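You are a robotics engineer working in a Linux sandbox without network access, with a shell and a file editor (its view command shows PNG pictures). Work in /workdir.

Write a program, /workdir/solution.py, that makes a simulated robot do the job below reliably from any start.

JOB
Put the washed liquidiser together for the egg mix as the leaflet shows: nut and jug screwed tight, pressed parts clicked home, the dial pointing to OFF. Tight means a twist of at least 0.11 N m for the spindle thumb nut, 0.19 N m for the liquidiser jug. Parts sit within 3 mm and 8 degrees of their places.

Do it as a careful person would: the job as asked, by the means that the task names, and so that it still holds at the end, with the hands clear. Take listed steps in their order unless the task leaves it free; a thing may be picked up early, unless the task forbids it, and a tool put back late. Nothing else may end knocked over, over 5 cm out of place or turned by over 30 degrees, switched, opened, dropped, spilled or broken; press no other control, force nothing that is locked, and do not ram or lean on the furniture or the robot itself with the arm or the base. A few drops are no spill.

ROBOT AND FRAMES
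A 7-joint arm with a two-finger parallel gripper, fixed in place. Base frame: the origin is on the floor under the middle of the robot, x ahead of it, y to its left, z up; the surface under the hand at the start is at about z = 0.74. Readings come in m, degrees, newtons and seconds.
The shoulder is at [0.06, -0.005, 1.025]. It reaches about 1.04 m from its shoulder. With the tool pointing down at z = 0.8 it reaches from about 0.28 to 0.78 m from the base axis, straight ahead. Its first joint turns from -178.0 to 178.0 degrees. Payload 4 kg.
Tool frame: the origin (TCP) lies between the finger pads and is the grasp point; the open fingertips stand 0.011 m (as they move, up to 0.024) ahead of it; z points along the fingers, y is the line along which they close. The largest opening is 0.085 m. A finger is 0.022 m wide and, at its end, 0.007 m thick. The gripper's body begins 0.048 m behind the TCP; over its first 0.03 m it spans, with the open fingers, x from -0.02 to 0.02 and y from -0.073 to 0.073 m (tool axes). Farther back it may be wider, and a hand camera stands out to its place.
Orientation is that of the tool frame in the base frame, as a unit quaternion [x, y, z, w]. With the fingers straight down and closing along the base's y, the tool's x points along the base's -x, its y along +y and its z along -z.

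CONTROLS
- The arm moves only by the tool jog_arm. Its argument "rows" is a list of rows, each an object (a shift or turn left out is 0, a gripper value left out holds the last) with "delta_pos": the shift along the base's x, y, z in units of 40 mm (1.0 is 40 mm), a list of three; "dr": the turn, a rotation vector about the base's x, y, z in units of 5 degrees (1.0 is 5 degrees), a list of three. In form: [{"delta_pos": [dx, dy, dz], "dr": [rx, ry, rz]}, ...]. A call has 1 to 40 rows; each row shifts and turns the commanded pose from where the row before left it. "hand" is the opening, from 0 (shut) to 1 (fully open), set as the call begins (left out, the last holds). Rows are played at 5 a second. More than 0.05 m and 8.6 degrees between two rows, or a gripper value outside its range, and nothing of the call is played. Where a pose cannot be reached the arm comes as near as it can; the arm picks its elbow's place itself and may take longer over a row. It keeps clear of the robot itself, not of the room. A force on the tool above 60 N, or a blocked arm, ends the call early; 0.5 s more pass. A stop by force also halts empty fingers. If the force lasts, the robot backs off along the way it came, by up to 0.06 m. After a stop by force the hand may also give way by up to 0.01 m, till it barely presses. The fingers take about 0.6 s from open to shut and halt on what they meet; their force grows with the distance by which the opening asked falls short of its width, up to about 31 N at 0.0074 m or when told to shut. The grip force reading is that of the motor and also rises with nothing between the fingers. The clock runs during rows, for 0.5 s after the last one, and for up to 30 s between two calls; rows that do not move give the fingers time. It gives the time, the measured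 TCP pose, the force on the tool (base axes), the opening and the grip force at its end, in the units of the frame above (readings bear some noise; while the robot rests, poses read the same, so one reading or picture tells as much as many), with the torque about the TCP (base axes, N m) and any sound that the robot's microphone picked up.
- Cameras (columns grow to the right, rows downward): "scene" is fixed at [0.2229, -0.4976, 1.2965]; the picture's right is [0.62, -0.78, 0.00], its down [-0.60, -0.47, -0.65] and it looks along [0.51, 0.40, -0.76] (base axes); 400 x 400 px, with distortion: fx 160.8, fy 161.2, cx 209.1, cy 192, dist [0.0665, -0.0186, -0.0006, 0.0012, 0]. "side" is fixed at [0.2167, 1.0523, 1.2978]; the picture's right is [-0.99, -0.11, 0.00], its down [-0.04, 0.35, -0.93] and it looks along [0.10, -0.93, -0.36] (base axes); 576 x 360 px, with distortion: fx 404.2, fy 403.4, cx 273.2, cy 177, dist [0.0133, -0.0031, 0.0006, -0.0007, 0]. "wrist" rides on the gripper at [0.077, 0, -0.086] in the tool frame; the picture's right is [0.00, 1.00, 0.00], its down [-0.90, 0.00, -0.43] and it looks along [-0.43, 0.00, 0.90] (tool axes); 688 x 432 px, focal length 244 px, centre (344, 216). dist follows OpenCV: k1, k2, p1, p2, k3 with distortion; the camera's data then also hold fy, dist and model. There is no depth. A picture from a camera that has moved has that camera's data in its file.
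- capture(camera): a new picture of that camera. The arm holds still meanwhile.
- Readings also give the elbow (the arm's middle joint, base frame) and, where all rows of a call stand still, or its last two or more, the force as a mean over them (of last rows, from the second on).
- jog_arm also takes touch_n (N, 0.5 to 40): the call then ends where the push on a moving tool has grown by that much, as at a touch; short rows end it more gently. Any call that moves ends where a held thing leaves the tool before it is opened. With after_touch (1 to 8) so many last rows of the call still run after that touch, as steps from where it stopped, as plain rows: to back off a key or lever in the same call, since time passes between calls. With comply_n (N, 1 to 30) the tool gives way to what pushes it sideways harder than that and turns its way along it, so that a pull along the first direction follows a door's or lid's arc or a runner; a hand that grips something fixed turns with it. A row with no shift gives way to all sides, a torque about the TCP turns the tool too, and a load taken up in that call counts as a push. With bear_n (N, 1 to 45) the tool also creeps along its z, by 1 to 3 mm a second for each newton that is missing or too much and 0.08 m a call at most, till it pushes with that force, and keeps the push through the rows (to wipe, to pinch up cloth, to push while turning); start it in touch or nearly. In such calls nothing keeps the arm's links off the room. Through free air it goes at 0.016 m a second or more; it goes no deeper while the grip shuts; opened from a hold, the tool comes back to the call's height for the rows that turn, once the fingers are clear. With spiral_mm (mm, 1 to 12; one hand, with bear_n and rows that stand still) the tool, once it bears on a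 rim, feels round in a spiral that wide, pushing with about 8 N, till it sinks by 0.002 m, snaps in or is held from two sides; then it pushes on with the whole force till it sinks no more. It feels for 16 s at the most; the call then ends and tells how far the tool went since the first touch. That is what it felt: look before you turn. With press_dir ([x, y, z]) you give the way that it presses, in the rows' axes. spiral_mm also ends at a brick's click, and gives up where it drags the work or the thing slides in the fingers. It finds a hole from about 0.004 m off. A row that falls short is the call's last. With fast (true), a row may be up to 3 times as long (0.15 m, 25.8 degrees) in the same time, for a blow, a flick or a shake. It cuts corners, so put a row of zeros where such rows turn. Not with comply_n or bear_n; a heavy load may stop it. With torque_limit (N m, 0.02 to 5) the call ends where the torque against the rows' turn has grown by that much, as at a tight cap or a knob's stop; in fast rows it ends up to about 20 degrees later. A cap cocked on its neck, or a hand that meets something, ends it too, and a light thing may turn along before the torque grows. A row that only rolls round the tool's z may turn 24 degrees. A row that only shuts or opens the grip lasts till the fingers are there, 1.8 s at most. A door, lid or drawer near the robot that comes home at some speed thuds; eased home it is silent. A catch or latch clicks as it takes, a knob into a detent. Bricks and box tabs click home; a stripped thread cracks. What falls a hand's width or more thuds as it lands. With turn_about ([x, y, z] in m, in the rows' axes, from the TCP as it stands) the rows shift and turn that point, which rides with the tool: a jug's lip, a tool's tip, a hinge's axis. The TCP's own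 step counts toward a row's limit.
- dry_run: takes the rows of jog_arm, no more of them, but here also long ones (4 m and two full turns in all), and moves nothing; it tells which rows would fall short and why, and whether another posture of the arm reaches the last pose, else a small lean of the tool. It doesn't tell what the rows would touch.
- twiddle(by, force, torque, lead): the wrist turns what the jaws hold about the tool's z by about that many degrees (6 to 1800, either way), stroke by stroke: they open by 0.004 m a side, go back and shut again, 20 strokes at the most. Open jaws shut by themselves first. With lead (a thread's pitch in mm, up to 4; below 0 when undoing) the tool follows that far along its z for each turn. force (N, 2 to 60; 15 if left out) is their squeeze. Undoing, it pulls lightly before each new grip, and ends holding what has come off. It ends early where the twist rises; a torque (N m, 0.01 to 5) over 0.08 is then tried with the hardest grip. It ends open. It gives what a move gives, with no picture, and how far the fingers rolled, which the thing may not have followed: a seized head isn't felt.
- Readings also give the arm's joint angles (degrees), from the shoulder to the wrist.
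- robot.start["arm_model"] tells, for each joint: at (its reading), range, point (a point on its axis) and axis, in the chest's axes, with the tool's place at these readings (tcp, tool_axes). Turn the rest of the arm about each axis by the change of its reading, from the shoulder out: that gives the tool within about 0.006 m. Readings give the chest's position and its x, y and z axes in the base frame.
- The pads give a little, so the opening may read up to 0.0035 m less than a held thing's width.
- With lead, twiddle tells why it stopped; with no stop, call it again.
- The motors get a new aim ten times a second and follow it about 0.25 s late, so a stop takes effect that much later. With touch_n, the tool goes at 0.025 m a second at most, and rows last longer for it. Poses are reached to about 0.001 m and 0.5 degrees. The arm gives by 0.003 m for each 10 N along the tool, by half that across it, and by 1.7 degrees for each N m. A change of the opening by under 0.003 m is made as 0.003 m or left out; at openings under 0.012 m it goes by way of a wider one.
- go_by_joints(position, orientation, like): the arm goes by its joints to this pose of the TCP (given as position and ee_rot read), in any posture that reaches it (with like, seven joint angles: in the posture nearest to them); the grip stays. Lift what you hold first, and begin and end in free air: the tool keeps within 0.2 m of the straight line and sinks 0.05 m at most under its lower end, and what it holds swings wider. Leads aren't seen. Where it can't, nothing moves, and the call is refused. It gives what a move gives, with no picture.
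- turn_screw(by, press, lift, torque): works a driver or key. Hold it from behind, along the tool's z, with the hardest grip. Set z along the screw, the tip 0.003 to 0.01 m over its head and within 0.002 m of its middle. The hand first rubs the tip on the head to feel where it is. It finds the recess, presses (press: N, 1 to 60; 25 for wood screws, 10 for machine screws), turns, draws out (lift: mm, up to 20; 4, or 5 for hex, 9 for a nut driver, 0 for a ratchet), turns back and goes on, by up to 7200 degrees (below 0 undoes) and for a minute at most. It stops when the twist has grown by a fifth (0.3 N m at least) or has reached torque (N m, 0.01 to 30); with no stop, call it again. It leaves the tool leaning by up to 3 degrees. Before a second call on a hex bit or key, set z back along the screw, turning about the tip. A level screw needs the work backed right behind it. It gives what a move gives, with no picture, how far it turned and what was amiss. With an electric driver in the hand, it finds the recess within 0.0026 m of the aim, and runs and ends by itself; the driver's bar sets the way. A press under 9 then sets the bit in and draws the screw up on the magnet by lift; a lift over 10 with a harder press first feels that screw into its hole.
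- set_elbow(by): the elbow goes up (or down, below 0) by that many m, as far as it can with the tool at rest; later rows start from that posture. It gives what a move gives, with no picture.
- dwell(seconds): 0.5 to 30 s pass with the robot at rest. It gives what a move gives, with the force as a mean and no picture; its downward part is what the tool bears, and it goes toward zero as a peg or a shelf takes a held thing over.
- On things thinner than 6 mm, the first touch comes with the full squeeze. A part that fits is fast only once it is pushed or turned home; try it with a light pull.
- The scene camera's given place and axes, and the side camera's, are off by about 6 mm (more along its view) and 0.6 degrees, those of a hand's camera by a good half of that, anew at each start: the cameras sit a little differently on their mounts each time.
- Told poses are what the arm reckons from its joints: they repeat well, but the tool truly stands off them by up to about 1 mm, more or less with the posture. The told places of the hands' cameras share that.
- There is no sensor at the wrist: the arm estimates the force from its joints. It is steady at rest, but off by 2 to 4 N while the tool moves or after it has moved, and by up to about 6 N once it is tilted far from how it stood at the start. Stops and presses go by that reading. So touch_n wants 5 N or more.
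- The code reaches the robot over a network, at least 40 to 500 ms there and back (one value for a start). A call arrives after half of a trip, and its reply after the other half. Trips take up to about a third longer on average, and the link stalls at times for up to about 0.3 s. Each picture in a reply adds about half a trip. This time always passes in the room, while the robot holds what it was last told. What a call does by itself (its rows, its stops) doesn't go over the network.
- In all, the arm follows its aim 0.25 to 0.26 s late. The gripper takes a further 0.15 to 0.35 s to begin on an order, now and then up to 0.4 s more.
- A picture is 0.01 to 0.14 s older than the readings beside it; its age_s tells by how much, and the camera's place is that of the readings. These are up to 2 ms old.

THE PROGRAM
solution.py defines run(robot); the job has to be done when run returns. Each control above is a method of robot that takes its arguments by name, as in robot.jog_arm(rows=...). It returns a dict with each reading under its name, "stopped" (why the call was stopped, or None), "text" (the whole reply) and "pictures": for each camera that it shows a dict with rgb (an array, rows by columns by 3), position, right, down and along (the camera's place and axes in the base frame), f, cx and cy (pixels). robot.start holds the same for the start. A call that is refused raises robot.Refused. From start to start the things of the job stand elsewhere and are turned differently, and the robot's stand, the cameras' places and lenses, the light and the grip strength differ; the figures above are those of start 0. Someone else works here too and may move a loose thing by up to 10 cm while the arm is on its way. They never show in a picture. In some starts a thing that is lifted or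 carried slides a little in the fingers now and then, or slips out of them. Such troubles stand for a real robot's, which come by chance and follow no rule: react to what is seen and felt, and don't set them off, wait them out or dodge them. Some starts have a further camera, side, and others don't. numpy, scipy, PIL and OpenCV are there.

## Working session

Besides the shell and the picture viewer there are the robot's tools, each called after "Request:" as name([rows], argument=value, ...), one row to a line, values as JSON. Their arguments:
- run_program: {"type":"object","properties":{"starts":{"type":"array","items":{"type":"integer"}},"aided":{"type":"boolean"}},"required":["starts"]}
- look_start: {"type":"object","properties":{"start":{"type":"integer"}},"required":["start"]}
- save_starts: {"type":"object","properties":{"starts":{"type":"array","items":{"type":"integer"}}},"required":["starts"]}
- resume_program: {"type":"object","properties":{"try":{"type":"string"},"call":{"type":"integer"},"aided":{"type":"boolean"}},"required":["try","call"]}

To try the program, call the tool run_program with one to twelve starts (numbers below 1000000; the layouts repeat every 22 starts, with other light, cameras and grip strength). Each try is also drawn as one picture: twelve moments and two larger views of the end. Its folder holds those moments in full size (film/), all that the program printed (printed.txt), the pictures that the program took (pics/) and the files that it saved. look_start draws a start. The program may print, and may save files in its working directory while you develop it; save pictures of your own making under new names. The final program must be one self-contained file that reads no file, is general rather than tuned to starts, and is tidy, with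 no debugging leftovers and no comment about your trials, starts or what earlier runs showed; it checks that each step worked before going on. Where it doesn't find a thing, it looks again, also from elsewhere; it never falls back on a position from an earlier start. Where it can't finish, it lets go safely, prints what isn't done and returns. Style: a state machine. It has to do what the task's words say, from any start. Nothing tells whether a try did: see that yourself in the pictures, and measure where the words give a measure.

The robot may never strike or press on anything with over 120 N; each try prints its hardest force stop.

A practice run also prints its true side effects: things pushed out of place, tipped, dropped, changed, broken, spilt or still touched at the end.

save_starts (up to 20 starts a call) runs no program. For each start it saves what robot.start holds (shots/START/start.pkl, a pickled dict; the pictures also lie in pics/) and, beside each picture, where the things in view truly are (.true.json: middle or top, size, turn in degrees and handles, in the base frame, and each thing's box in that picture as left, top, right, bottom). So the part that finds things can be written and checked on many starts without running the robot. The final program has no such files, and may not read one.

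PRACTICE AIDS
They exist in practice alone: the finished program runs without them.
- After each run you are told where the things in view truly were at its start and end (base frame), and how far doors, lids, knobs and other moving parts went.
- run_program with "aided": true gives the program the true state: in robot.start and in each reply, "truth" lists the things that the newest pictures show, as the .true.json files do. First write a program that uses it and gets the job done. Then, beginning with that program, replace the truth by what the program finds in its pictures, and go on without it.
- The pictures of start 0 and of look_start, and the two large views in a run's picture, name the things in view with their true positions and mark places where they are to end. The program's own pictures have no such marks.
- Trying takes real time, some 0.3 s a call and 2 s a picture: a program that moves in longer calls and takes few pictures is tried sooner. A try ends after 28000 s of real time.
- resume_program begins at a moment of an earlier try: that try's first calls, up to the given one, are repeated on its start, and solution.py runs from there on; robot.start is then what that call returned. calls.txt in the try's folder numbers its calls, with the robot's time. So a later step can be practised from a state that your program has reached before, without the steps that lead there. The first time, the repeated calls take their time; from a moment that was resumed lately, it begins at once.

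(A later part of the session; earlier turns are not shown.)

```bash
        """Turns the jug by its wall, stroke by stroke, till it stands against its stop."""
        while self.jug_stroke(self.arm.aim):
            if self.jug_turned < 335:
                angle, stopped = self.turn_jug(min(344 - self.jug_turned, 180), 1.5 * self.JUG_TORQUE)
            else:
                angle, stopped = self.turn_jug(24, self.JUG_TORQUE)
            self.jug_turned += angle
            if stopped and angle < 1.5 or self.jug_turned > 800:
                if 320 < self.jug_turned < 800:
                    return self.release
                self.hold = None
                return self.retry('screwing', 0, None, 'the jug did not screw down')
        return self.retry('strokes', 15, self.regrip_jug, 'the jug did not come tight')

    def regrip_jug(self):
        """Lets go of the jug and takes its wall where the next stroke is longest."""
        seat, jug = self.seat(self.step), self.arm.aim @ self.hold
        jug = Pose(seat.p * FLAT + jug.p * Z).turned(jug.yaw)
        self.let_go(self.grip.release)
        grips = [grip_on(JUG, heading, 0, side) for heading, side in product(range(0, 360, 5), (1, -1))
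                 if abs(wrap(heading + 90 * side)) > 35]
        grips = [grip for grip in grips if self.arm.reaches(jug @ grip.tool @ Pose(-0.035 * Z))
                 and self.arm.roll(jug @ grip.tool) < 140]
        self.grip = max(grips, key=lambda grip: 4 * len(self.jug_stroke(jug @ grip.tool))
                        - 0.1 * abs(self.arm.roll(jug @ grip.tool) - 90))
        tool = jug @ self.grip.tool
        self.arm.travel(tool @ Pose(-0.035 * Z), tool.p[2] + 0.05)
        if self.arm.move(tool, stride=0.004, touch_n=7):
            raise Blocked('the fingers met the rim of the jug')
        self.arm.set_hand(0)
        self.hold = self.grip.tool.inverse()
        return self.screw_jug

    def release(self):
        """Lets go, and checks that the part sits on its seat."""
        seat = self.seat(self.step)
        expected = Pose(seat.p).turned((self.arm.aim @ self.hold).yaw)
        self.let_go(self.grip.release)
        self.arm.set_hand(0.085)
        view = self.look()
        self.refit_base(view)
        found = view.align(self.kind, expected, 5 * MM)
        if found.score < 0.03 or span(found.pose.p - seat.p) > 3 * MM:
            return self.retry('checks', 0, None, f'the {self.kind.name} is not on its seat')
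        self.fitted[self.step] = self.base.inverse() @ found.pose
        return self.choose

    # ---- states: ending

    def back_off(self):
        """Gets the hand empty and clear; then goes on, unless the job is done or given up."""
        if self.hold:
            return self.put_down
        self.arm.set_hand(max(self.arm.opening, self.grip.release) if self.grip else 0.085)
        self.rise_and_open()
        if self.trouble or len(self.fitted) == len(STEPS):
            return self.report
        return self.locate if self.base else self.survey

    def report(self):
        waiting = [step.kind.name for step in STEPS if step not in self.fitted]
        if waiting:
            print(f'Stopped: {self.trouble}. Not fitted: {", ".join(waiting)}.')
        else:
            print('The liquidiser is put together.')


def run(robot):
    Job(robot).run()
EOF
sed -i 's/^from dataclasses/from collections import Counter\nfrom dataclasses/; s/^DECK, PANEL = 0.0853, 0.044/DECK, PANEL, SPINDLE_TOP = 0.0853, 0.044, 0.1483/' src/1_model.py
sed -i 's/^        self.grip = None$/        self.grip, self.fits = None, False\n        self.seated = None     # the height of the TCP with the part on its seat\n        self.jug_turned = 0/' src/4_job.py
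cat > src/dev.py <<'EOF'


# ======================= development wrapper
import pickle as _pk, time as _time, traceback as _tb
np.set_printoptions(suppress=True, precision=1, linewidth=200)
def LOG(*a):
    with open('log.txt', 'a') as f: print(*a, file=f)
_KIND = {k.name: k for k in PARTS + (BASE,)}
def true_pose(t):
    k = _KIND[t['name']]; p = Pose([*t['centre'][:2], t['centre'][2] - k.height / 2 if k is not BASE else .74]).turned(t['yaw'])
    if k is BASE: p = p @ Pose(.031 * Y)
    if k is JUG: p = p @ Pose(-.018 * X)
    if k is DIAL: p = p.turned(90)
    return p
def _plain(o):
    if isinstance(o, Pose): return ('Pose', o.p, o.R)
    if isinstance(o, Step): return ('Step', STEPS.index(o))
    if isinstance(o, Kind): return ('Kind', o.name)
    if isinstance(o, (Sighting, Grip, Optics, Table)): return ('Obj', type(o).__name__, {k: _plain(v) for k, v in vars(o).items() if k != 'grid'})
    if isinstance(o, dict): return ('Dict', type(o).__name__, [(_plain(k), _plain(v)) for k, v in o.items()])
    if isinstance(o, (list, tuple, set)): return ('Seq', type(o).__name__, [_plain(v) for v in o])
    return o
def _unplain(o):
    if not isinstance(o, tuple): return o
    if o[0] == 'Pose': return Pose(*o[1:])
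    if o[0] == 'Step': return STEPS[o[1]]
    if o[0] == 'Kind': return _KIND[o[1]]
    if o[0] == 'Obj':
        c = globals()[o[1]]; x = Table() if c is Table else c.__new__(c); vars(x).update({k: _unplain(v) for k, v in o[2].items()}); return x
    if o[0] == 'Dict': return eval(o[1])({_unplain(k): _unplain(v) for k, v in o[2]})
    return eval(o[1])(_unplain(v) for v in o[2])
def _state(job): return _plain({k: v for k, v in vars(job).items() if k not in ('robot', 'arm', 'mounts') and not callable(v) and not isinstance(v, View)})
class _Rob:
    def __init__(s, r): s.r = r; s.start = r.start; s.Refused = r.Refused; s.n = 0; s.truth = None; s.state = ''
    def __getattr__(s, name):
        def f(**k):
            s.n += 1
            try: o = getattr(s.r, name)(**k)
            except s.Refused as e: LOG('   REFUSED', s.n, name, {a: b for a, b in k.items() if a != 'rows'}, e); raise
            if name == 'capture':
                s.truth = o.get('truth'); pic = dict(o['pictures'][k['camera']]); pic.pop('rgb')
                _pk.dump(dict(pic=pic, truth=s.truth, opening=s.job.arm.opening, state=s.state, job=_state(s.job)), open(f'c{s.n:04d}.pkl', 'wb'))
            else:
                ex = [l.replace("the force on the tool changed by as much as was asked; the commanded pose now lies on the row's line, as far along as the tool got", 'touch') for l in o['text'].split('\n') if not l.startswith(('chest', 'elbow', 'time', 'position', 'ee_rot', 'force:', 'ft_torque', 'width', 'grip_force', 'joint', 'mean force'))]
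                LOG('     .', s.n, name[:3], {a: round(b, 3) for a, b in k.items() if isinstance(b, (int, float))}, 't', o['time'], o['position'], 'F', o['force'], 'w', o['width'], o['grip_force'], 'j', np.round(o['joint angles']).astype(int).tolist(), *ex)
            return o
        return f
RESUME = None
def run(robot):
    R = _Rob(robot); job = R.job = Job(R); t0 = _time.time()
    al = View.align
    def align(v, kind, pose, *a, **k):
        s = al(v, kind, pose, *a, **k)
        if _tb.extract_stack()[-2].name in ('find_jug', 'find_base', 'find_painted'): return s
        T = [t for t in R.truth or [] if t['name'] == kind.name]; e = ''
        if T:
            t = min(T, key=lambda t: np.linalg.norm(true_pose(t).p - s.pose.p)); tp = true_pose(t); ax = turn(Z, bearing(v.tool.R[:, 1]) + 90)
            e = f"err {(s.pose.p - tp.p) @ ax * 1000} yaw {wrap(s.pose.yaw - tp.yaw, kind.period) if kind.period else 0:.1f} tilt {t['tilt']}"
        LOG('   fit', R.n, kind.name.split()[-1], f'{s.score:.2f}', 'shift', ((s.pose.p - pose.p) @ turn(Z, bearing(v.tool.R[:, 1]) + 90) * 1000)[:2], e)
        return s
    View.align = align
    def hook(name):
        f = getattr(job, name)
        def g():
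            R.state = name
            LOG('STATE', name, job.step.kind.name.split()[-1] if job.step else '', 'call', R.n, f'real {_time.time() - t0:.0f} cpu {_time.process_time():.0f}', *([f'touch {1000 * (job.arm.pose.p[2] - job.seated):.1f}'] if name in ('press', 'release', 'screw_nut') else []), *([f'turned {job.jug_turned:.0f}'] if job.step and job.kind is JUG else []))
            _pk.dump(dict(job=_state(job), aim=_plain(job.arm.aim), state=name, n=R.n), open(f'st{R.n:04d}_{name}.pkl', 'wb'))
            return f()
        setattr(job, name, g)
    for n in STATE_NAMES: hook(n)
    if RESUME:
        import base64, zlib
        d = _pk.loads(zlib.decompress(base64.b64decode(RESUME))); vars(job).update(_unplain(d['job'])); job.arm.aim = _unplain(d['aim']); R.n = d['n']; job.begin = getattr(job, d['state'])
    try: job.run()
    except Exception: LOG('CRASH', _tb.format_exc()); print('CRASH')
    LOG('END', len(job.fitted), job.trouble, f'real {_time.time() - t0:.0f}')
EOF
cat > build.sh <<'EOF'
#!/bin/bash
# ./build.sh final | dev [runs/X/stNNNN_state.pkl]
cat src/1_model.py src/2_vision.py src/3_arm.py src/4_job.py > solution.py
if [ "$1" != final ]; then
  cat src/dev.py >> solution.py
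  python - "$2" <<'PY'
import re,sys,base64,zlib
s=open('src/4_job.py').read();s=s[s.index('# ---- states'):]
n=[m for m in re.findall(r'    def (\w+)\(self\):',s) if re.search(r'self\.'+m+r'\b(?!\()',open('src/4_job.py').read())]
with open('solution.py','a') as f:
    f.write(f'STATE_NAMES={n}\n')
    if sys.argv[1]: f.write(f'RESUME={base64.b64encode(zlib.compress(open(sys.argv[1],"rb").read()))}\n')
PY
fi
python -c "import ast;ast.parse(open('solution.py').read())"
EOF
chmod +x build.sh; ./build.sh dev; tail -1 solution.py; python tv.py | cut -c1-200 | grep -A1 -E "dial|disc|nut|collar|star" | tail -14
```

```text
STATE_NAMES=['begin', 'survey', 'find_base', 'choose', 'locate', 'approach', 'take', 'put_down', 'lost', 'line_up', 'insert', 'press', 'screw_nut', 'screw_jug', 'regrip_jug', 'release', 'back_off', 'report']
10 16 [126.  86.  48.] 17.5 []
--
speed dial 29 [[0.68, 0.71, 0.84, 0.94, 0.97], [0.81, 1.62, 5.11, 7.77, 10.3], [4.19, 22.09, 70.99, 138.74, 158.59]]
   bad 19 [(0, 7, 0.84, ''), (3, 9, 0.84, ''), (1, 8, 0.83, ''), (4, 9, 0.82, ''), (7, 9, 0.82, ''), (1, 9, 0.8, ''), (2, 9, 0.79, '')]
frothing disc 43 [[0.84, 0.9, 0.95, 0.97, 0.98], [0.71, 2.08, 3.83, 8.31, 10.87], [0.01, 0.1, 0.26, 0.42, 0.48]]
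   bad 23 [(2, 9, 0.9, ''), (5, 9, 0.9, ''), (0, 9, 0.89, ''), (2, 8, 0.84, ''), (4, 0, 0.83, ''), (6, 2, 0.79, ''), (1, 0, 0.75, '')]
jug collar 46 [[0.83, 0.86, 0.92, 0.95, 0.96], [1.51, 1.99, 5.25, 9.31, 11.04], [0.11, 0.58, 2.13, 5.84, 11.16]]
   bad 14 [(9, 5, 0.89, ''), (0, 9, 0.84, ''), (4, 9, 0.83, ''), (3, 0, 0.82, ''), (0, 1, 0.8, ''), (5, 0, 0.78, ''), (0, 8, 0.73, '')]
--
egg beater star 51 [[0.48, 0.77, 0.87, 0.92, 0.94], [0.32, 1.47, 3.95, 9.7, 11.27], [0.24, 0.59, 4.11, 10.49, 15.11]]
   bad 48 [(11, 3, 0.71, ''), (11, 4, 0.68, ''), (9, 4, 0.6, ''), (11, 3, 0.59, ''), (7, 4, 0.57, ''), (11, 3, 0.55, ''), (7, 3, 0.54, '')]
--
spindle thumb nut 44 [[0.78, 0.83, 0.89, 0.92, 0.95], [0.29, 1.43, 4.43, 8.74, 14.94], [0.02, 0.1, 0.27, 0.46, 0.49]]
   bad 23 [(11, 4, 0.81, ''), (4, 9, 0.79, ''), (10, 5, 0.79, ''), (3, 9, 0.78, ''), (11, 0, 0.76, ''), (0, 5, 0.74, 'buffer'), (3, 2, 0.72, 'buffer')]
```

Request:
run_program(starts=[14,1,10,4], aided=true)

```text
start 14: the program ran to its end; ended at 1305 s after 569 calls; force stops 0; side effects: none; picture: runs/020_start14/film.png
truly, at the start (base frame, m): liquidiser base middle [0.451, 0.031, 0.798], turned -103.0 degrees; jug collar middle [0.608, 0.197, 0.765], turned -109.0 degrees; seal ring middle [0.651, 0.339, 0.744], turned 68.0 degrees; frothing disc middle [0.531, 0.428, 0.746], turned 20.0 degrees; egg beater star middle [0.418, 0.272, 0.746], turned -176.0 degrees; drive gear middle [0.674, -0.085, 0.746], turned -49.0 degrees; rubber buffer middle [0.639, 0.051, 0.746], turned 97.0 degrees; rubber buffer middle [0.374, -0.092, 0.746], turned 1.0 degrees; rubber buffer middle [0.633, -0.024, 0.746], turned -156.0 degrees; rubber buffer middle [0.566, 0.329, 0.746], turned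 51.0 degrees; spindle thumb nut middle [0.49, -0.16, 0.748], turned 120.0 degrees; liquidiser jug middle [0.608, -0.228, 0.806], turned 84.0 degrees; jug lid middle [0.459, -0.376, 0.754], turned -164.0 degrees; filler stopper middle [0.743, -0.121, 0.752], turned 95.0 degrees; speed dial middle [0.432, -0.212, 0.749], turned 141.0 degrees; pulse button middle [0.387, -0.283, 0.747], turned -113.0 degrees
truly, at the end (base frame, m): liquidiser base middle [0.451, 0.032, 0.798], turned -103.0 degrees; jug collar middle [0.481, 0.026, 0.863], turned -104.0 degrees; seal ring middle [0.482, 0.026, 0.847], turned 34.0 degrees; frothing disc middle [0.481, 0.026, 0.857], turned -19.0 degrees; egg beater star middle [0.481, 0.026, 0.87], turned 140.0 degrees; liquidiser jug middle [0.476, 0.008, 0.918], turned -105.0 degrees; jug lid middle [0.481, 0.026, 0.99], turned -123.0 degrees; filler stopper middle [0.481, 0.026, 1.007], turned 110.0 degrees; speed dial middle [0.389, 0.066, 0.793], turned -103.0 degrees
The liquidiser is put together.

start 1: the program ran to its end; ended at 995 s after 476 calls; force stops 0; side effects: none; picture: runs/020_start1/film.png
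truly, at the start (base frame, m): liquidiser base middle [0.57, -0.149, 0.798], turned -86.0 degrees; jug collar middle [0.667, 0.203, 0.765], turned 43.0 degrees; seal ring middle [0.296, 0.122, 0.744], turned -3.0 degrees; frothing disc middle [0.627, 0.027, 0.746], turned 140.0 degrees; egg beater star middle [0.559, 0.238, 0.746], turned -134.0 degrees; drive gear middle [0.736, -0.057, 0.746], turned -156.0 degrees; rubber buffer middle [0.411, 0.08, 0.746], turned 119.0 degrees; rubber buffer middle [0.469, 0.112, 0.746], turned 83.0 degrees; rubber buffer middle [0.568, 0.119, 0.746], turned 86.0 degrees; rubber buffer middle [0.445, -0.052, 0.746], turned -114.0 degrees; spindle thumb nut middle [0.542, -0.002, 0.748], turned -108.0 degrees; liquidiser jug middle [0.663, -0.337, 0.806], turned -178.0 degrees; jug lid middle [0.415, -0.402, 0.754], turned 17.0 degrees; filler stopper middle [0.765, -0.217, 0.752], turned 37.0 degrees; speed dial middle [0.62, -0.043, 0.749], turned 1.0 degrees; pulse button middle [0.527, 0.093, 0.747], turned -171.0 degrees
truly, at the end (base frame, m): liquidiser base middle [0.57, -0.149, 0.798], turned -86.0 degrees; jug collar middle [0.667, 0.203, 0.765], turned 43.0 degrees; seal ring middle [0.296, 0.122, 0.744], turned -3.0 degrees; frothing disc middle [0.711, 0.051, 0.746], turned 143.0 degrees; egg beater star middle [0.559, 0.238, 0.746], turned -134.0 degrees; drive gear middle [0.736, -0.057, 0.746], turned -156.0 degrees; rubber buffer middle [0.411, 0.08, 0.746], turned 119.0 degrees; rubber buffer middle [0.55, -0.269, 0.746], turned -6.0 degrees; rubber buffer middle [0.576, -0.125, 0.832], turned -6.0 degrees; rubber buffer middle [0.622, -0.122, 0.832], turned 161.0 degrees; spindle thumb nut middle [0.542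, -0.002, 0.748], turned -108.0 degrees; liquidiser jug middle [0.663, -0.337, 0.806], turned -178.0 degrees; jug lid middle [0.415, -0.402, 0.754], turned 17.0 degrees; filler stopper middle [0.765, -0.217, 0.752], turned 37.0 degrees; speed dial middle [0.501, -0.135, 0.793], turned -88.0 degrees; pulse button middle [0.505, -0.185, 0.792], turned 164.0 degrees
Stopped: the rubber buffer could not be fitted. Not fitted: rubber buffer, rubber buffer, drive gear, jug collar, seal ring, frothing disc, egg beater star, spindle thumb nut, liquidiser jug, jug lid, filler stopper.

start 10: the program ran to its end; ended at 851 s after 414 calls; force stops 0; side effects: none; picture: runs/020_start10/film.png
truly, at the start (base frame, m): liquidiser base middle [0.5, -0.471, 0.798], turned -138.0 degrees; jug collar middle [0.762, -0.273, 0.765], turned 105.0 degrees; seal ring middle [0.756, -0.092, 0.744], turned -163.0 degrees; frothing disc middle [0.62, -0.316, 0.746], turned -144.0 degrees; egg beater star middle [0.835, -0.128, 0.746], turned 169.0 degrees; drive gear middle [0.365, -0.331, 0.746], turned -97.0 degrees; rubber buffer middle [0.354, -0.524, 0.746], turned -80.0 degrees; rubber buffer middle [0.556, -0.261, 0.746], turned -61.0 degrees; spindle thumb nut middle [0.414, -0.252, 0.748], turned 114.0 degrees; liquidiser jug middle [0.384, -0.648, 0.806], turned 50.0 degrees; jug lid middle [0.232, -0.704, 0.754], turned -122.0 degrees; filler stopper middle [0.261, -0.403, 0.752], turned -29.0 degrees; speed dial middle [0.552, -0.624, 0.749], turned 93.0 degrees; pulse button middle [0.216, -0.489, 0.747], turned -138.0 degrees
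truly, at the end (base frame, m): liquidiser base middle [0.5, -0.471, 0.798], turned -138.0 degrees; jug collar middle [0.762, -0.273, 0.765], turned 105.0 degrees; seal ring middle [0.756, -0.092, 0.744], turned -163.0 degrees; frothing disc middle [0.62, -0.316, 0.746], turned -144.0 degrees; egg beater star middle [0.835, -0.128, 0.746], turned 169.0 degrees; drive gear middle [0.365, -0.331, 0.746], turned -97.0 degrees; rubber buffer middle [0.522, -0.462, 0.832], turned -32.0 degrees; rubber buffer middle [0.557, -0.163, 0.746], turned -22.0 degrees; rubber buffer middle [0.576, -0.337, 0.746], turned 53.0 degrees; rubber buffer middle [0.51, -0.309, 0.746], turned 129.0 degrees; spindle thumb nut middle [0.414, -0.252, 0.748], turned 114.0 degrees; liquidiser jug middle [0.384, -0.648, 0.806], turned 50.0 degrees; jug lid middle [0.232, -0.704, 0.754], turned -122.0 degrees; filler stopper middle [0.261, -0.403, 0.752], turned -29.0 degrees; speed dial middle [0.468, -0.408, 0.793], turned -144.0 degrees; pulse button middle [0.431, -0.442, 0.792], turned -127.0 degrees
Stopped: the rubber buffer could not be fitted. Not fitted: rubber buffer, rubber buffer, rubber buffer, drive gear, jug collar, seal ring, frothing disc, egg beater star, spindle thumb nut, liquidiser jug, jug lid, filler stopper.

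start 4: the program ran to its end; ended at 973 s after 418 calls; force stops 0; side effects: none; picture: runs/020_start4/film.png
truly, at the start (base frame, m): liquidiser base middle [0.604, -0.174, 0.798], turned 101.0 degrees; jug collar middle [0.724, 0.16, 0.765], turned -38.0 degrees; seal ring middle [0.485, 0.264, 0.744], turned -98.0 degrees; frothing disc middle [0.601, 0.028, 0.746], turned -56.0 degrees; egg beater star middle [0.405, 0.108, 0.746], turned -158.0 degrees; drive gear middle [0.592, 0.293, 0.746], turned -156.0 degrees; rubber buffer middle [0.584, -0.052, 0.746], turned -66.0 degrees; rubber buffer middle [0.55, 0.168, 0.746], turned -34.0 degrees; rubber buffer middle [0.63, 0.33, 0.746], turned -85.0 degrees; spindle thumb nut middle [0.497, -0.047, 0.748], turned 160.0 degrees; liquidiser jug middle [0.824, -0.416, 0.806], turned 110.0 degrees; jug lid middle [0.558, -0.462, 0.754], turned 89.0 degrees; filler stopper middle [0.525, -0.302, 0.752], turned 30.0 degrees; speed dial middle [0.768, -0.118, 0.749], turned 147.0 degrees; pulse button middle [0.707, -0.291, 0.747], turned -171.0 degrees
truly, at the end (base frame, m): liquidiser base middle [0.604, -0.174, 0.798], turned 101.0 degrees; jug collar middle [0.724, 0.16, 0.765], turned -38.0 degrees; seal ring middle [0.485, 0.264, 0.744], turned -98.0 degrees; frothing disc middle [0.601, 0.028, 0.746], turned -56.0 degrees; egg beater star middle [0.405, 0.108, 0.746], turned -158.0 degrees; drive gear middle [0.592, 0.293, 0.746], turned -156.0 degrees; rubber buffer middle [0.601, -0.198, 0.832], turned -129.0 degrees; rubber buffer middle [0.571, -0.05, 0.746], turned -45.0 degrees; spindle thumb nut middle [0.497, -0.047, 0.748], turned 160.0 degrees; liquidiser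 jug middle [0.824, -0.416, 0.806], turned 110.0 degrees; jug lid middle [0.558, -0.462, 0.754], turned 89.0 degrees; filler stopper middle [0.525, -0.302, 0.752], turned 30.0 degrees; speed dial middle [0.675, -0.179, 0.793], turned 100.0 degrees; pulse button middle [0.665, -0.13, 0.792], turned -174.0 degrees; leaflet middle [0.931, 0.169, 0.873], turned -94.0 degrees
Stopped: the rubber buffer could not be fitted. Not fitted: rubber buffer, rubber buffer, rubber buffer, drive gear, jug collar, seal ring, frothing disc, egg beater star, spindle thumb nut, liquidiser jug, jug lid, filler stopper.
```

```bash
cd /workdir; for d in runs/020*; do echo $d; tail -4 $d/log.txt | cut -c1-200; done
```

```text
runs/020_start1
     . 475 jog {} t 993.3 [0.549, -0.27, 0.9403] F [-0.3, -0.7, -1.9] w 0.0281 0.1 j [-28, 38, 3, 71, -2, 70, -61]
     . 476 jog {'hand': 1.0} t 995.2 [0.5493, -0.2703, 0.9399] F [0.1, -1.8, -1.2] w 0.0851 0.0 j [-28, 38, 3, 71, -2, 70, -61]
STATE report buffer call 476 real 1060 cpu 137
END 4 the rubber buffer could not be fitted real 1060
runs/020_start10
     . 413 jog {} t 849.1 [0.5101, -0.31, 0.9401] F [-0.7, -1.4, 3.2] w 0.0284 0.2 j [-34, 37, 1, 74, -1, 69, -3]
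     . 414 jog {'hand': 1.0} t 851.0 [0.5104, -0.3101, 0.9397] F [-0.7, -0.8, 3.5] w 0.0853 0.0 j [-34, 37, 1, 74, -1, 69, -3]
STATE report buffer call 414 real 966 cpu 95
END 3 the rubber buffer could not be fitted real 966
runs/020_start14
     . 568 jog {} t 1303.7 [0.4775, 0.0274, 1.0755] F [-0.5, -0.8, 0.9] w 0.0847 0.0 j [4, 15, 0, 84, 0, 81, -2]
     . 569 jog {'hand': 1.0} t 1304.9 [0.4775, 0.0274, 1.0755] F [-0.7, -0.7, 0.9] w 0.0847 0.0 j [4, 15, 0, 84, 0, 81, -2]
STATE report stopper call 569 real 1590 cpu 143
END 15 None real 1590
runs/020_start4
     . 417 jog {} t 970.6 [0.5704, -0.0509, 0.9396] F [-2.0, 2.0, 1.0] w 0.0285 0.2 j [-6, 33, -1, 82, 0, 66, 66]
     . 418 jog {'hand': 1.0} t 972.5 [0.5705, -0.0508, 0.9392] F [-2.1, 2.0, 1.0] w 0.0848 0.1 j [-6, 33, -1, 82, 0, 66, 66]
STATE report buffer call 418 real 1124 cpu 119
END 3 the rubber buffer could not be fitted real 1124
```

```bash
cd /workdir && ls && wc -l src/* && cat src/1_model.py
```

```text
build.sh
cl.py
col.py
crops.py
dv.py
e1.py
e10.py
e2.py
e3.py
e4.py
e5.py
e6.py
e7.py
e8.py
e9.py
fit3.npy
fitb.py
geo.py
lay.py
mont.py
ov.py
pics
pr.sh
runs
shots
side.py
solution.py
src
start0
sur.py
sv.py
t.py
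tv.py
v
xlib.py
  305 src/1_model.py
  283 src/2_vision.py
  150 src/3_arm.py
  507 src/4_job.py
   76 src/dev.py
 1321 total
"""Puts the liquidiser together in the order of its leaflet.

The wrist camera finds the parts and is calibrated on the liquidiser's base. A state machine
then takes the parts one by one, lines each up with its seat, fastens it and checks the result.
Lengths are in metres and angles in degrees.
"""
from collections import Counter
from dataclasses import dataclass
from functools import cached_property
from itertools import product

import cv2
import numpy as np
from scipy import ndimage
from scipy.optimize import least_squares
from scipy.spatial.transform import Rotation

MM = 0.001
X, Y, Z = np.eye(3)
FLAT = X + Y
TABLE = 0.74


# ---------------------------------------------------------------------------- geometry

def sin(angle):
    return np.sin(np.radians(angle))


def cos(angle):
    return np.cos(np.radians(angle))


def wrap(angle, period=360):
    return (angle + period / 2) % period - period / 2


def bearing(vector):
    return np.degrees(np.arctan2(vector[..., 1], vector[..., 0]))


def span(vector):
    """Length in plan view."""
    return np.hypot(vector[..., 0], vector[..., 1])


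def turn(axis, angle):
    return Rotation.from_rotvec(np.radians(angle) * axis).as_matrix()


def rotation_vector(matrix):
    return Rotation.from_matrix(matrix).as_rotvec(degrees=True)


def circle(radius, height=0.0, count=48):
    angles = np.arange(count) * 360 / count
    return np.c_[radius * cos(angles), radius * sin(angles), np.full(count, height)]


def corners(box):
    return np.array(list(product(*box)))


class Pose:
    """A position p with the axes R; `@` applies it to another pose or to points."""

    def __init__(self, p, R=np.eye(3)):
        self.p, self.R = np.asarray(p, float), R

    def __matmul__(self, other):
        if isinstance(other, Pose):
            return Pose(self.p + self.R @ other.p, self.R @ other.R)
        return self.p + np.asarray(other) @ self.R.T

    def inverse(self):
        return Pose(-self.p @ self.R, self.R.T)

    def moved(self, shift):
        return Pose(self.p + shift, self.R)

    def turned(self, angle, axis=Z):
        return Pose(self.p, turn(axis, angle) @ self.R)

    @property
    def yaw(self):
        return bearing(self.R[:, 0])


# ---------------------------------------------------------------------------- the liquidiser

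@dataclass(frozen=True, eq=False)
class Kind:
    """A kind of part. Its frame lies in the middle of its foot."""
    name: str
    paint: str
    shape: tuple             # coaxial drums: inner radius, outer radius, bottom, top (mm)
    width: float = 0.0       # of the part where it is gripped
    grip_height: float = 0.0  # of the fingertips over its foot
    fastening: str = 'rest'
    travel: float = 0.0      # from the first touch down to its seat
    period: int = 0          # the turn after which it looks the same; 0 if it is round
    count: int = 1

    @cached_property
    def drums(self):
        return np.array(self.shape) * MM

    @property
    def radius(self):
        return self.drums[:, 1].max()

    @property
    def height(self):
        return self.drums[:, 3].max()


BUTTON = Kind('pulse button', 'green', ((0, 10, 0, 15),), 0.020, 0.004, 'press', 0.0012)
DIAL = Kind('speed dial', 'grey', ((0, 16, 0, 18),), 0.032, 0.005, 'press', 0.0012, period=360)
BUFFER = Kind('rubber buffer', 'blue', ((0, 6.5, 0, 13),), 0.013, 0.003, 'press', 0.0012, count=4)
GEAR = Kind('drive gear', 'red', ((0, 11, 0, 12),), 0.022, 0.003, 'press', 0.0012)
COLLAR = Kind('jug collar', 'grey', ((31, 36, 0, 22), (0, 31, 1, 5), (0, 22, 5, 7), (0, 3.5, 7, 50)),
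              0.072, 0.006, period=180)
RING = Kind('seal ring', 'red', ((22, 29, 0, 8),), 0.007, 0.0025)
DISC = Kind('frothing disc', 'grey', ((8, 20, 0, 3), (3.7, 8, 0, 13)), 0.016, 0.0055)
STAR = Kind('egg beater star', 'yellow', ((3.7, 8, 0, 13),), 0.016, 0.008, period=60)
NUT = Kind('spindle thumb nut', 'grey', ((0, 10, 0, 17),), 0.020, 0.005, 'screw', 0.006)
JUG = Kind('liquidiser jug', 'clear', ((26, 29, 0, 12), (34, 37, 29, 30), (46, 49, 130, 132)),
           0.004, 0.107, 'screw', 0.0045, period=360)
LID = Kind('jug lid', 'grey', ((40, 45, 0, 8), (13, 51, 8, 12), (14, 20.5, 12, 28)),
           0.042, 0.015, 'press', 0.0012)
STOPPER = Kind('filler stopper', 'teal', ((0, 12.5, 0, 12), (0, 17, 12, 25)),
               0.034, 0.012, 'press', 0.0012)
BASE = Kind('liquidiser base', 'cream', ((0, 75, 0, 85),), period=360)
PARTS = (BUTTON, DIAL, BUFFER, GEAR, COLLAR, RING, DISC, STAR, NUT, JUG, LID, STOPPER)

# What stands out from the drums, as boxes (x, y and z range in mm), repeated every period.
LUGS = {COLLAR: ((36, 54), (-7, 7), (6, 14)),
        STAR: ((8, 20), (-1.5, 1.5), (0, 6)),
        JUG: ((45, 85), (-5, 5), (45, 122))}

WALL_RADIUS = {RING: 0.0255, JUG: 0.0453}  # at the fingertips
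JUG_TAPER = 5

# The base's frame lies on the table under the middle of its deck, with the panel towards -y.
DECK, PANEL, SPINDLE_TOP = 0.0853, 0.044, 0.1483
BASE_BLOCKS = (((-66, 66), (-66, 66), 85.3, 35), ((-54, 54), (-129, -60), 44, 5),
               ((38, 50), (-12, 12), 116, 0), ((-50, -38), (-12, 12), 116, 0))  # x, y, top, rounding


@dataclass(frozen=True, eq=False)
class Step:
    """A part and its seat in the base's frame. The dial's x axis is its red mark."""
    kind: Kind
    seat: tuple
    yaw: float = 0.0


STEPS = (Step(BUTTON, (0.031, -0.099, PANEL)),
         Step(DIAL, (-0.019, -0.099, PANEL), yaw=90),
         *(Step(BUFFER, (x, y, DECK)) for x, y in product((-0.023, 0.023), repeat=2)),
         Step(GEAR, (0, 0, DECK)),
         Step(COLLAR, (0, 0, 0.0983)),
         Step(RING, (0, 0, 0.1033)),
         Step(DISC, (0, 0, 0.1103)),
         Step(STAR, (0, 0, 0.1233)),
         Step(NUT, (0, 0, 0.1363)),
         Step(JUG, (0, 0, 0.1118)),
         Step(LID, (0, 0, 0.236)),
         Step(STOPPER, (0, 0, 0.255)))


def lug_poses(kind):
    return [Pose(0 * Z, turn(Z, a)) for a in range(0, 360, kind.period)] if kind in LUGS else []


def hull_points(kind):
    """Points whose convex hull encloses the part."""
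    rims = [circle(outer, z, 24) for _, outer, *ends in kind.drums for z in ends]
    return np.vstack(rims + [pose @ (corners(LUGS[kind]) * MM) for pose in lug_poses(kind)])


def line(start, end, count):
    """Points along a straight edge, and its direction at each."""
    start, end = np.array(start), np.array(end)
    along = np.linspace(0.08, 0.92, count)[:, None]
    return start + along * (end - start), np.tile((end - start) / np.linalg.norm(end - start), (count, 1))


def loop(points):
    """A closed edge, and its direction at each point."""
    directions = np.roll(points, -1, 0) - np.roll(points, 1, 0)
    return points, directions / np.linalg.norm(directions, axis=1, keepdims=True)


def edges_of(kind, eye):
    """The part's edges that can be seen from eye, in its own frame: points and directions."""
    if kind is BASE:
        rays = circle(1, 0, 96)
        deck = 0.0517 * rays / np.linalg.norm(rays, 3.35, axis=1, keepdims=True) + DECK * Z
        panel = [(x, y, PANEL) for x, y in ((-0.0466, -0.068), (-0.0466, -0.1216),
                                            (0.0466, -0.1216), (0.0466, -0.068))]
        edges = [loop(deck)] + [line(a, b, 16) for a, b in zip(panel, panel[1:])]
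        solids = [(0, 0.066, 0, DECK - 5 * MM)]
    else:
        solids = kind.drums[-1:] if kind is JUG else kind.drums
        edges = [loop(circle(r, z, int(16 + 1500 * r)))
                 for drum in solids for r in drum[:2] if r for z in drum[2:]]
        if kind in (COLLAR, STAR):
            (near, far), sides, (_, top) = np.array(LUGS[kind]) * MM
            edges += [line(pose @ (near, y, top), pose @ (far, y, top), kind.period // 15)
                      for pose in lug_poses(kind) for y in sides]
    points, directions = map(np.vstack, zip(*edges))
    sight = eye - points
    sight /= np.linalg.norm(sight, axis=1, keepdims=True)
    probes = points + np.geomspace(0.5 * MM, 0.1, 24)[:, None, None] * sight
    r, z = span(probes), probes[..., 2]
    hidden = np.any([(r > a) & (r < b) & (z > low) & (z < high) for a, b, low, high in solids], (0, 1))
    return points[~hidden], directions[~hidden]


# ---------------------------------------------------------------------------- the gripper

def tip_ahead(opening):
    """How far the fingertips stand ahead of the TCP; they swing on links."""
    return np.sqrt(0.05715 ** 2 - (opening / 2 - 0.0052) ** 2) - 0.0327


def finger_boxes(opening):
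    """Boxes round both fingers and their links, in the tool frame."""
    tip, gap = tip_ahead(opening), opening / 2
    sections = ((11, 7, 0, 6), (11, 10, 6, 18), (11, 13, 18, 38), (14, 26, 38, 55), (20, 42, 55, 72))
    return [((-x * MM, x * MM), (side * gap, side * min(gap + thick * MM, 0.073)),
             (tip - rear * MM, tip - front * MM))
            for x, thick, front, rear in sections for side in (-1, 1)
            ] + [((-0.02, 0.02), (-0.073, 0.073), (-0.078, -0.048))]


def hand_points(opening):
    """Points on the fingers, the palm, the wrist, the camera and its line of sight."""
    boxes = finger_boxes(opening) + [((-0.038, 0.038), (-0.07, 0.07), (-0.15, -0.078)),
                                     ((-0.047, 0.047), (-0.047, 0.047), (-0.31, -0.15)),
                                     ((0.05, 0.103), (-0.035, 0.035), (-0.13, -0.07))]
    points = [corners([np.linspace(*x, 5), np.linspace(*y, 3), z]) for x, y, z in boxes]
    return np.vstack(points + [line((0.025, 0, -0.005), (0.077, 0, -0.086), 6)[0]])


def facing(heading, tilt=0.0, lean=0.0):
    """Tool axes with x along a heading: fingers down, tilted ahead and leaning sideways."""
    return turn(Z, heading) @ turn(X, lean) @ turn(Y, -tilt) @ np.diag([1.0, -1.0, -1.0])


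@dataclass
class Grip:
    """A way to hold a part: the tool's pose in the part's frame, and the openings it takes."""
    tool: Pose
    approach: float
    closed: float
    release: float


def grip_on(kind, heading, tilt=0.0, side=0):
    """Across the part, from inside for the soft ring, or (side = 1 or -1) on its wall."""
    anchor = (kind.grip_height + 0.004 * abs(sin(tilt))) * Z
    width, lean = kind.width, 0
    if side:
        anchor = anchor + side * WALL_RADIUS[kind] * turn(Z, heading)[:, 1]
        lean = -side * JUG_TAPER if kind is JUG else 0
        openings = (0.026, 0, 0.026)
    elif kind is RING:
        width, openings = 0.030, (0.012, 0.030, 0.019)
    else:
        openings = (min(width + 0.015, 0.085), 0, width + 0.007)
    R = facing(heading, tilt, lean)
    fingertip = np.array([-0.007 * np.clip(tilt / 25, -1, 1), 0, tip_ahead(width)])
    return Grip(Pose(anchor - R @ fingertip, R), *openings)


def block(pose, x, y, top, rounding=0.0):
    """An upright obstacle with rounded corners: middle, half sizes, rounding and top."""
    return pose @ Pose((np.mean(x), np.mean(y), top)), np.array([np.ptp(x), np.ptp(y)]) / 2, rounding


def lug_blocks(kind, pose):
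    if kind not in (COLLAR, JUG):
        return []
    x, y, (_, top) = np.array(LUGS[kind]) * MM
    return [block(pose @ lug, x, y, top) for lug in lug_poses(kind)]


def blocks_of(kind, pose):
    if kind is BASE:
        return [block(pose, *(np.multiply(size, MM) for size in sizes)) for sizes in BASE_BLOCKS]
    return [block(pose, (-r, r), (-r, r), top, r) for _, r, _, top in kind.drums] + lug_blocks(kind, pose)


def clearance(points, blocks):
    """Each point's distance from the nearest block; below zero inside one."""
    gaps = np.full(points.shape[:-1], 1.0)
    for top, half, rounding in blocks:
        local = top.inverse() @ points
        beyond = np.abs(local[..., :2]) - half + rounding
        aside = span(np.maximum(beyond, 0)) + np.minimum(beyond.max(-1), 0) - rounding
        gaps = np.minimum(gaps, np.maximum(aside, local[..., 2]))
    return gaps
```

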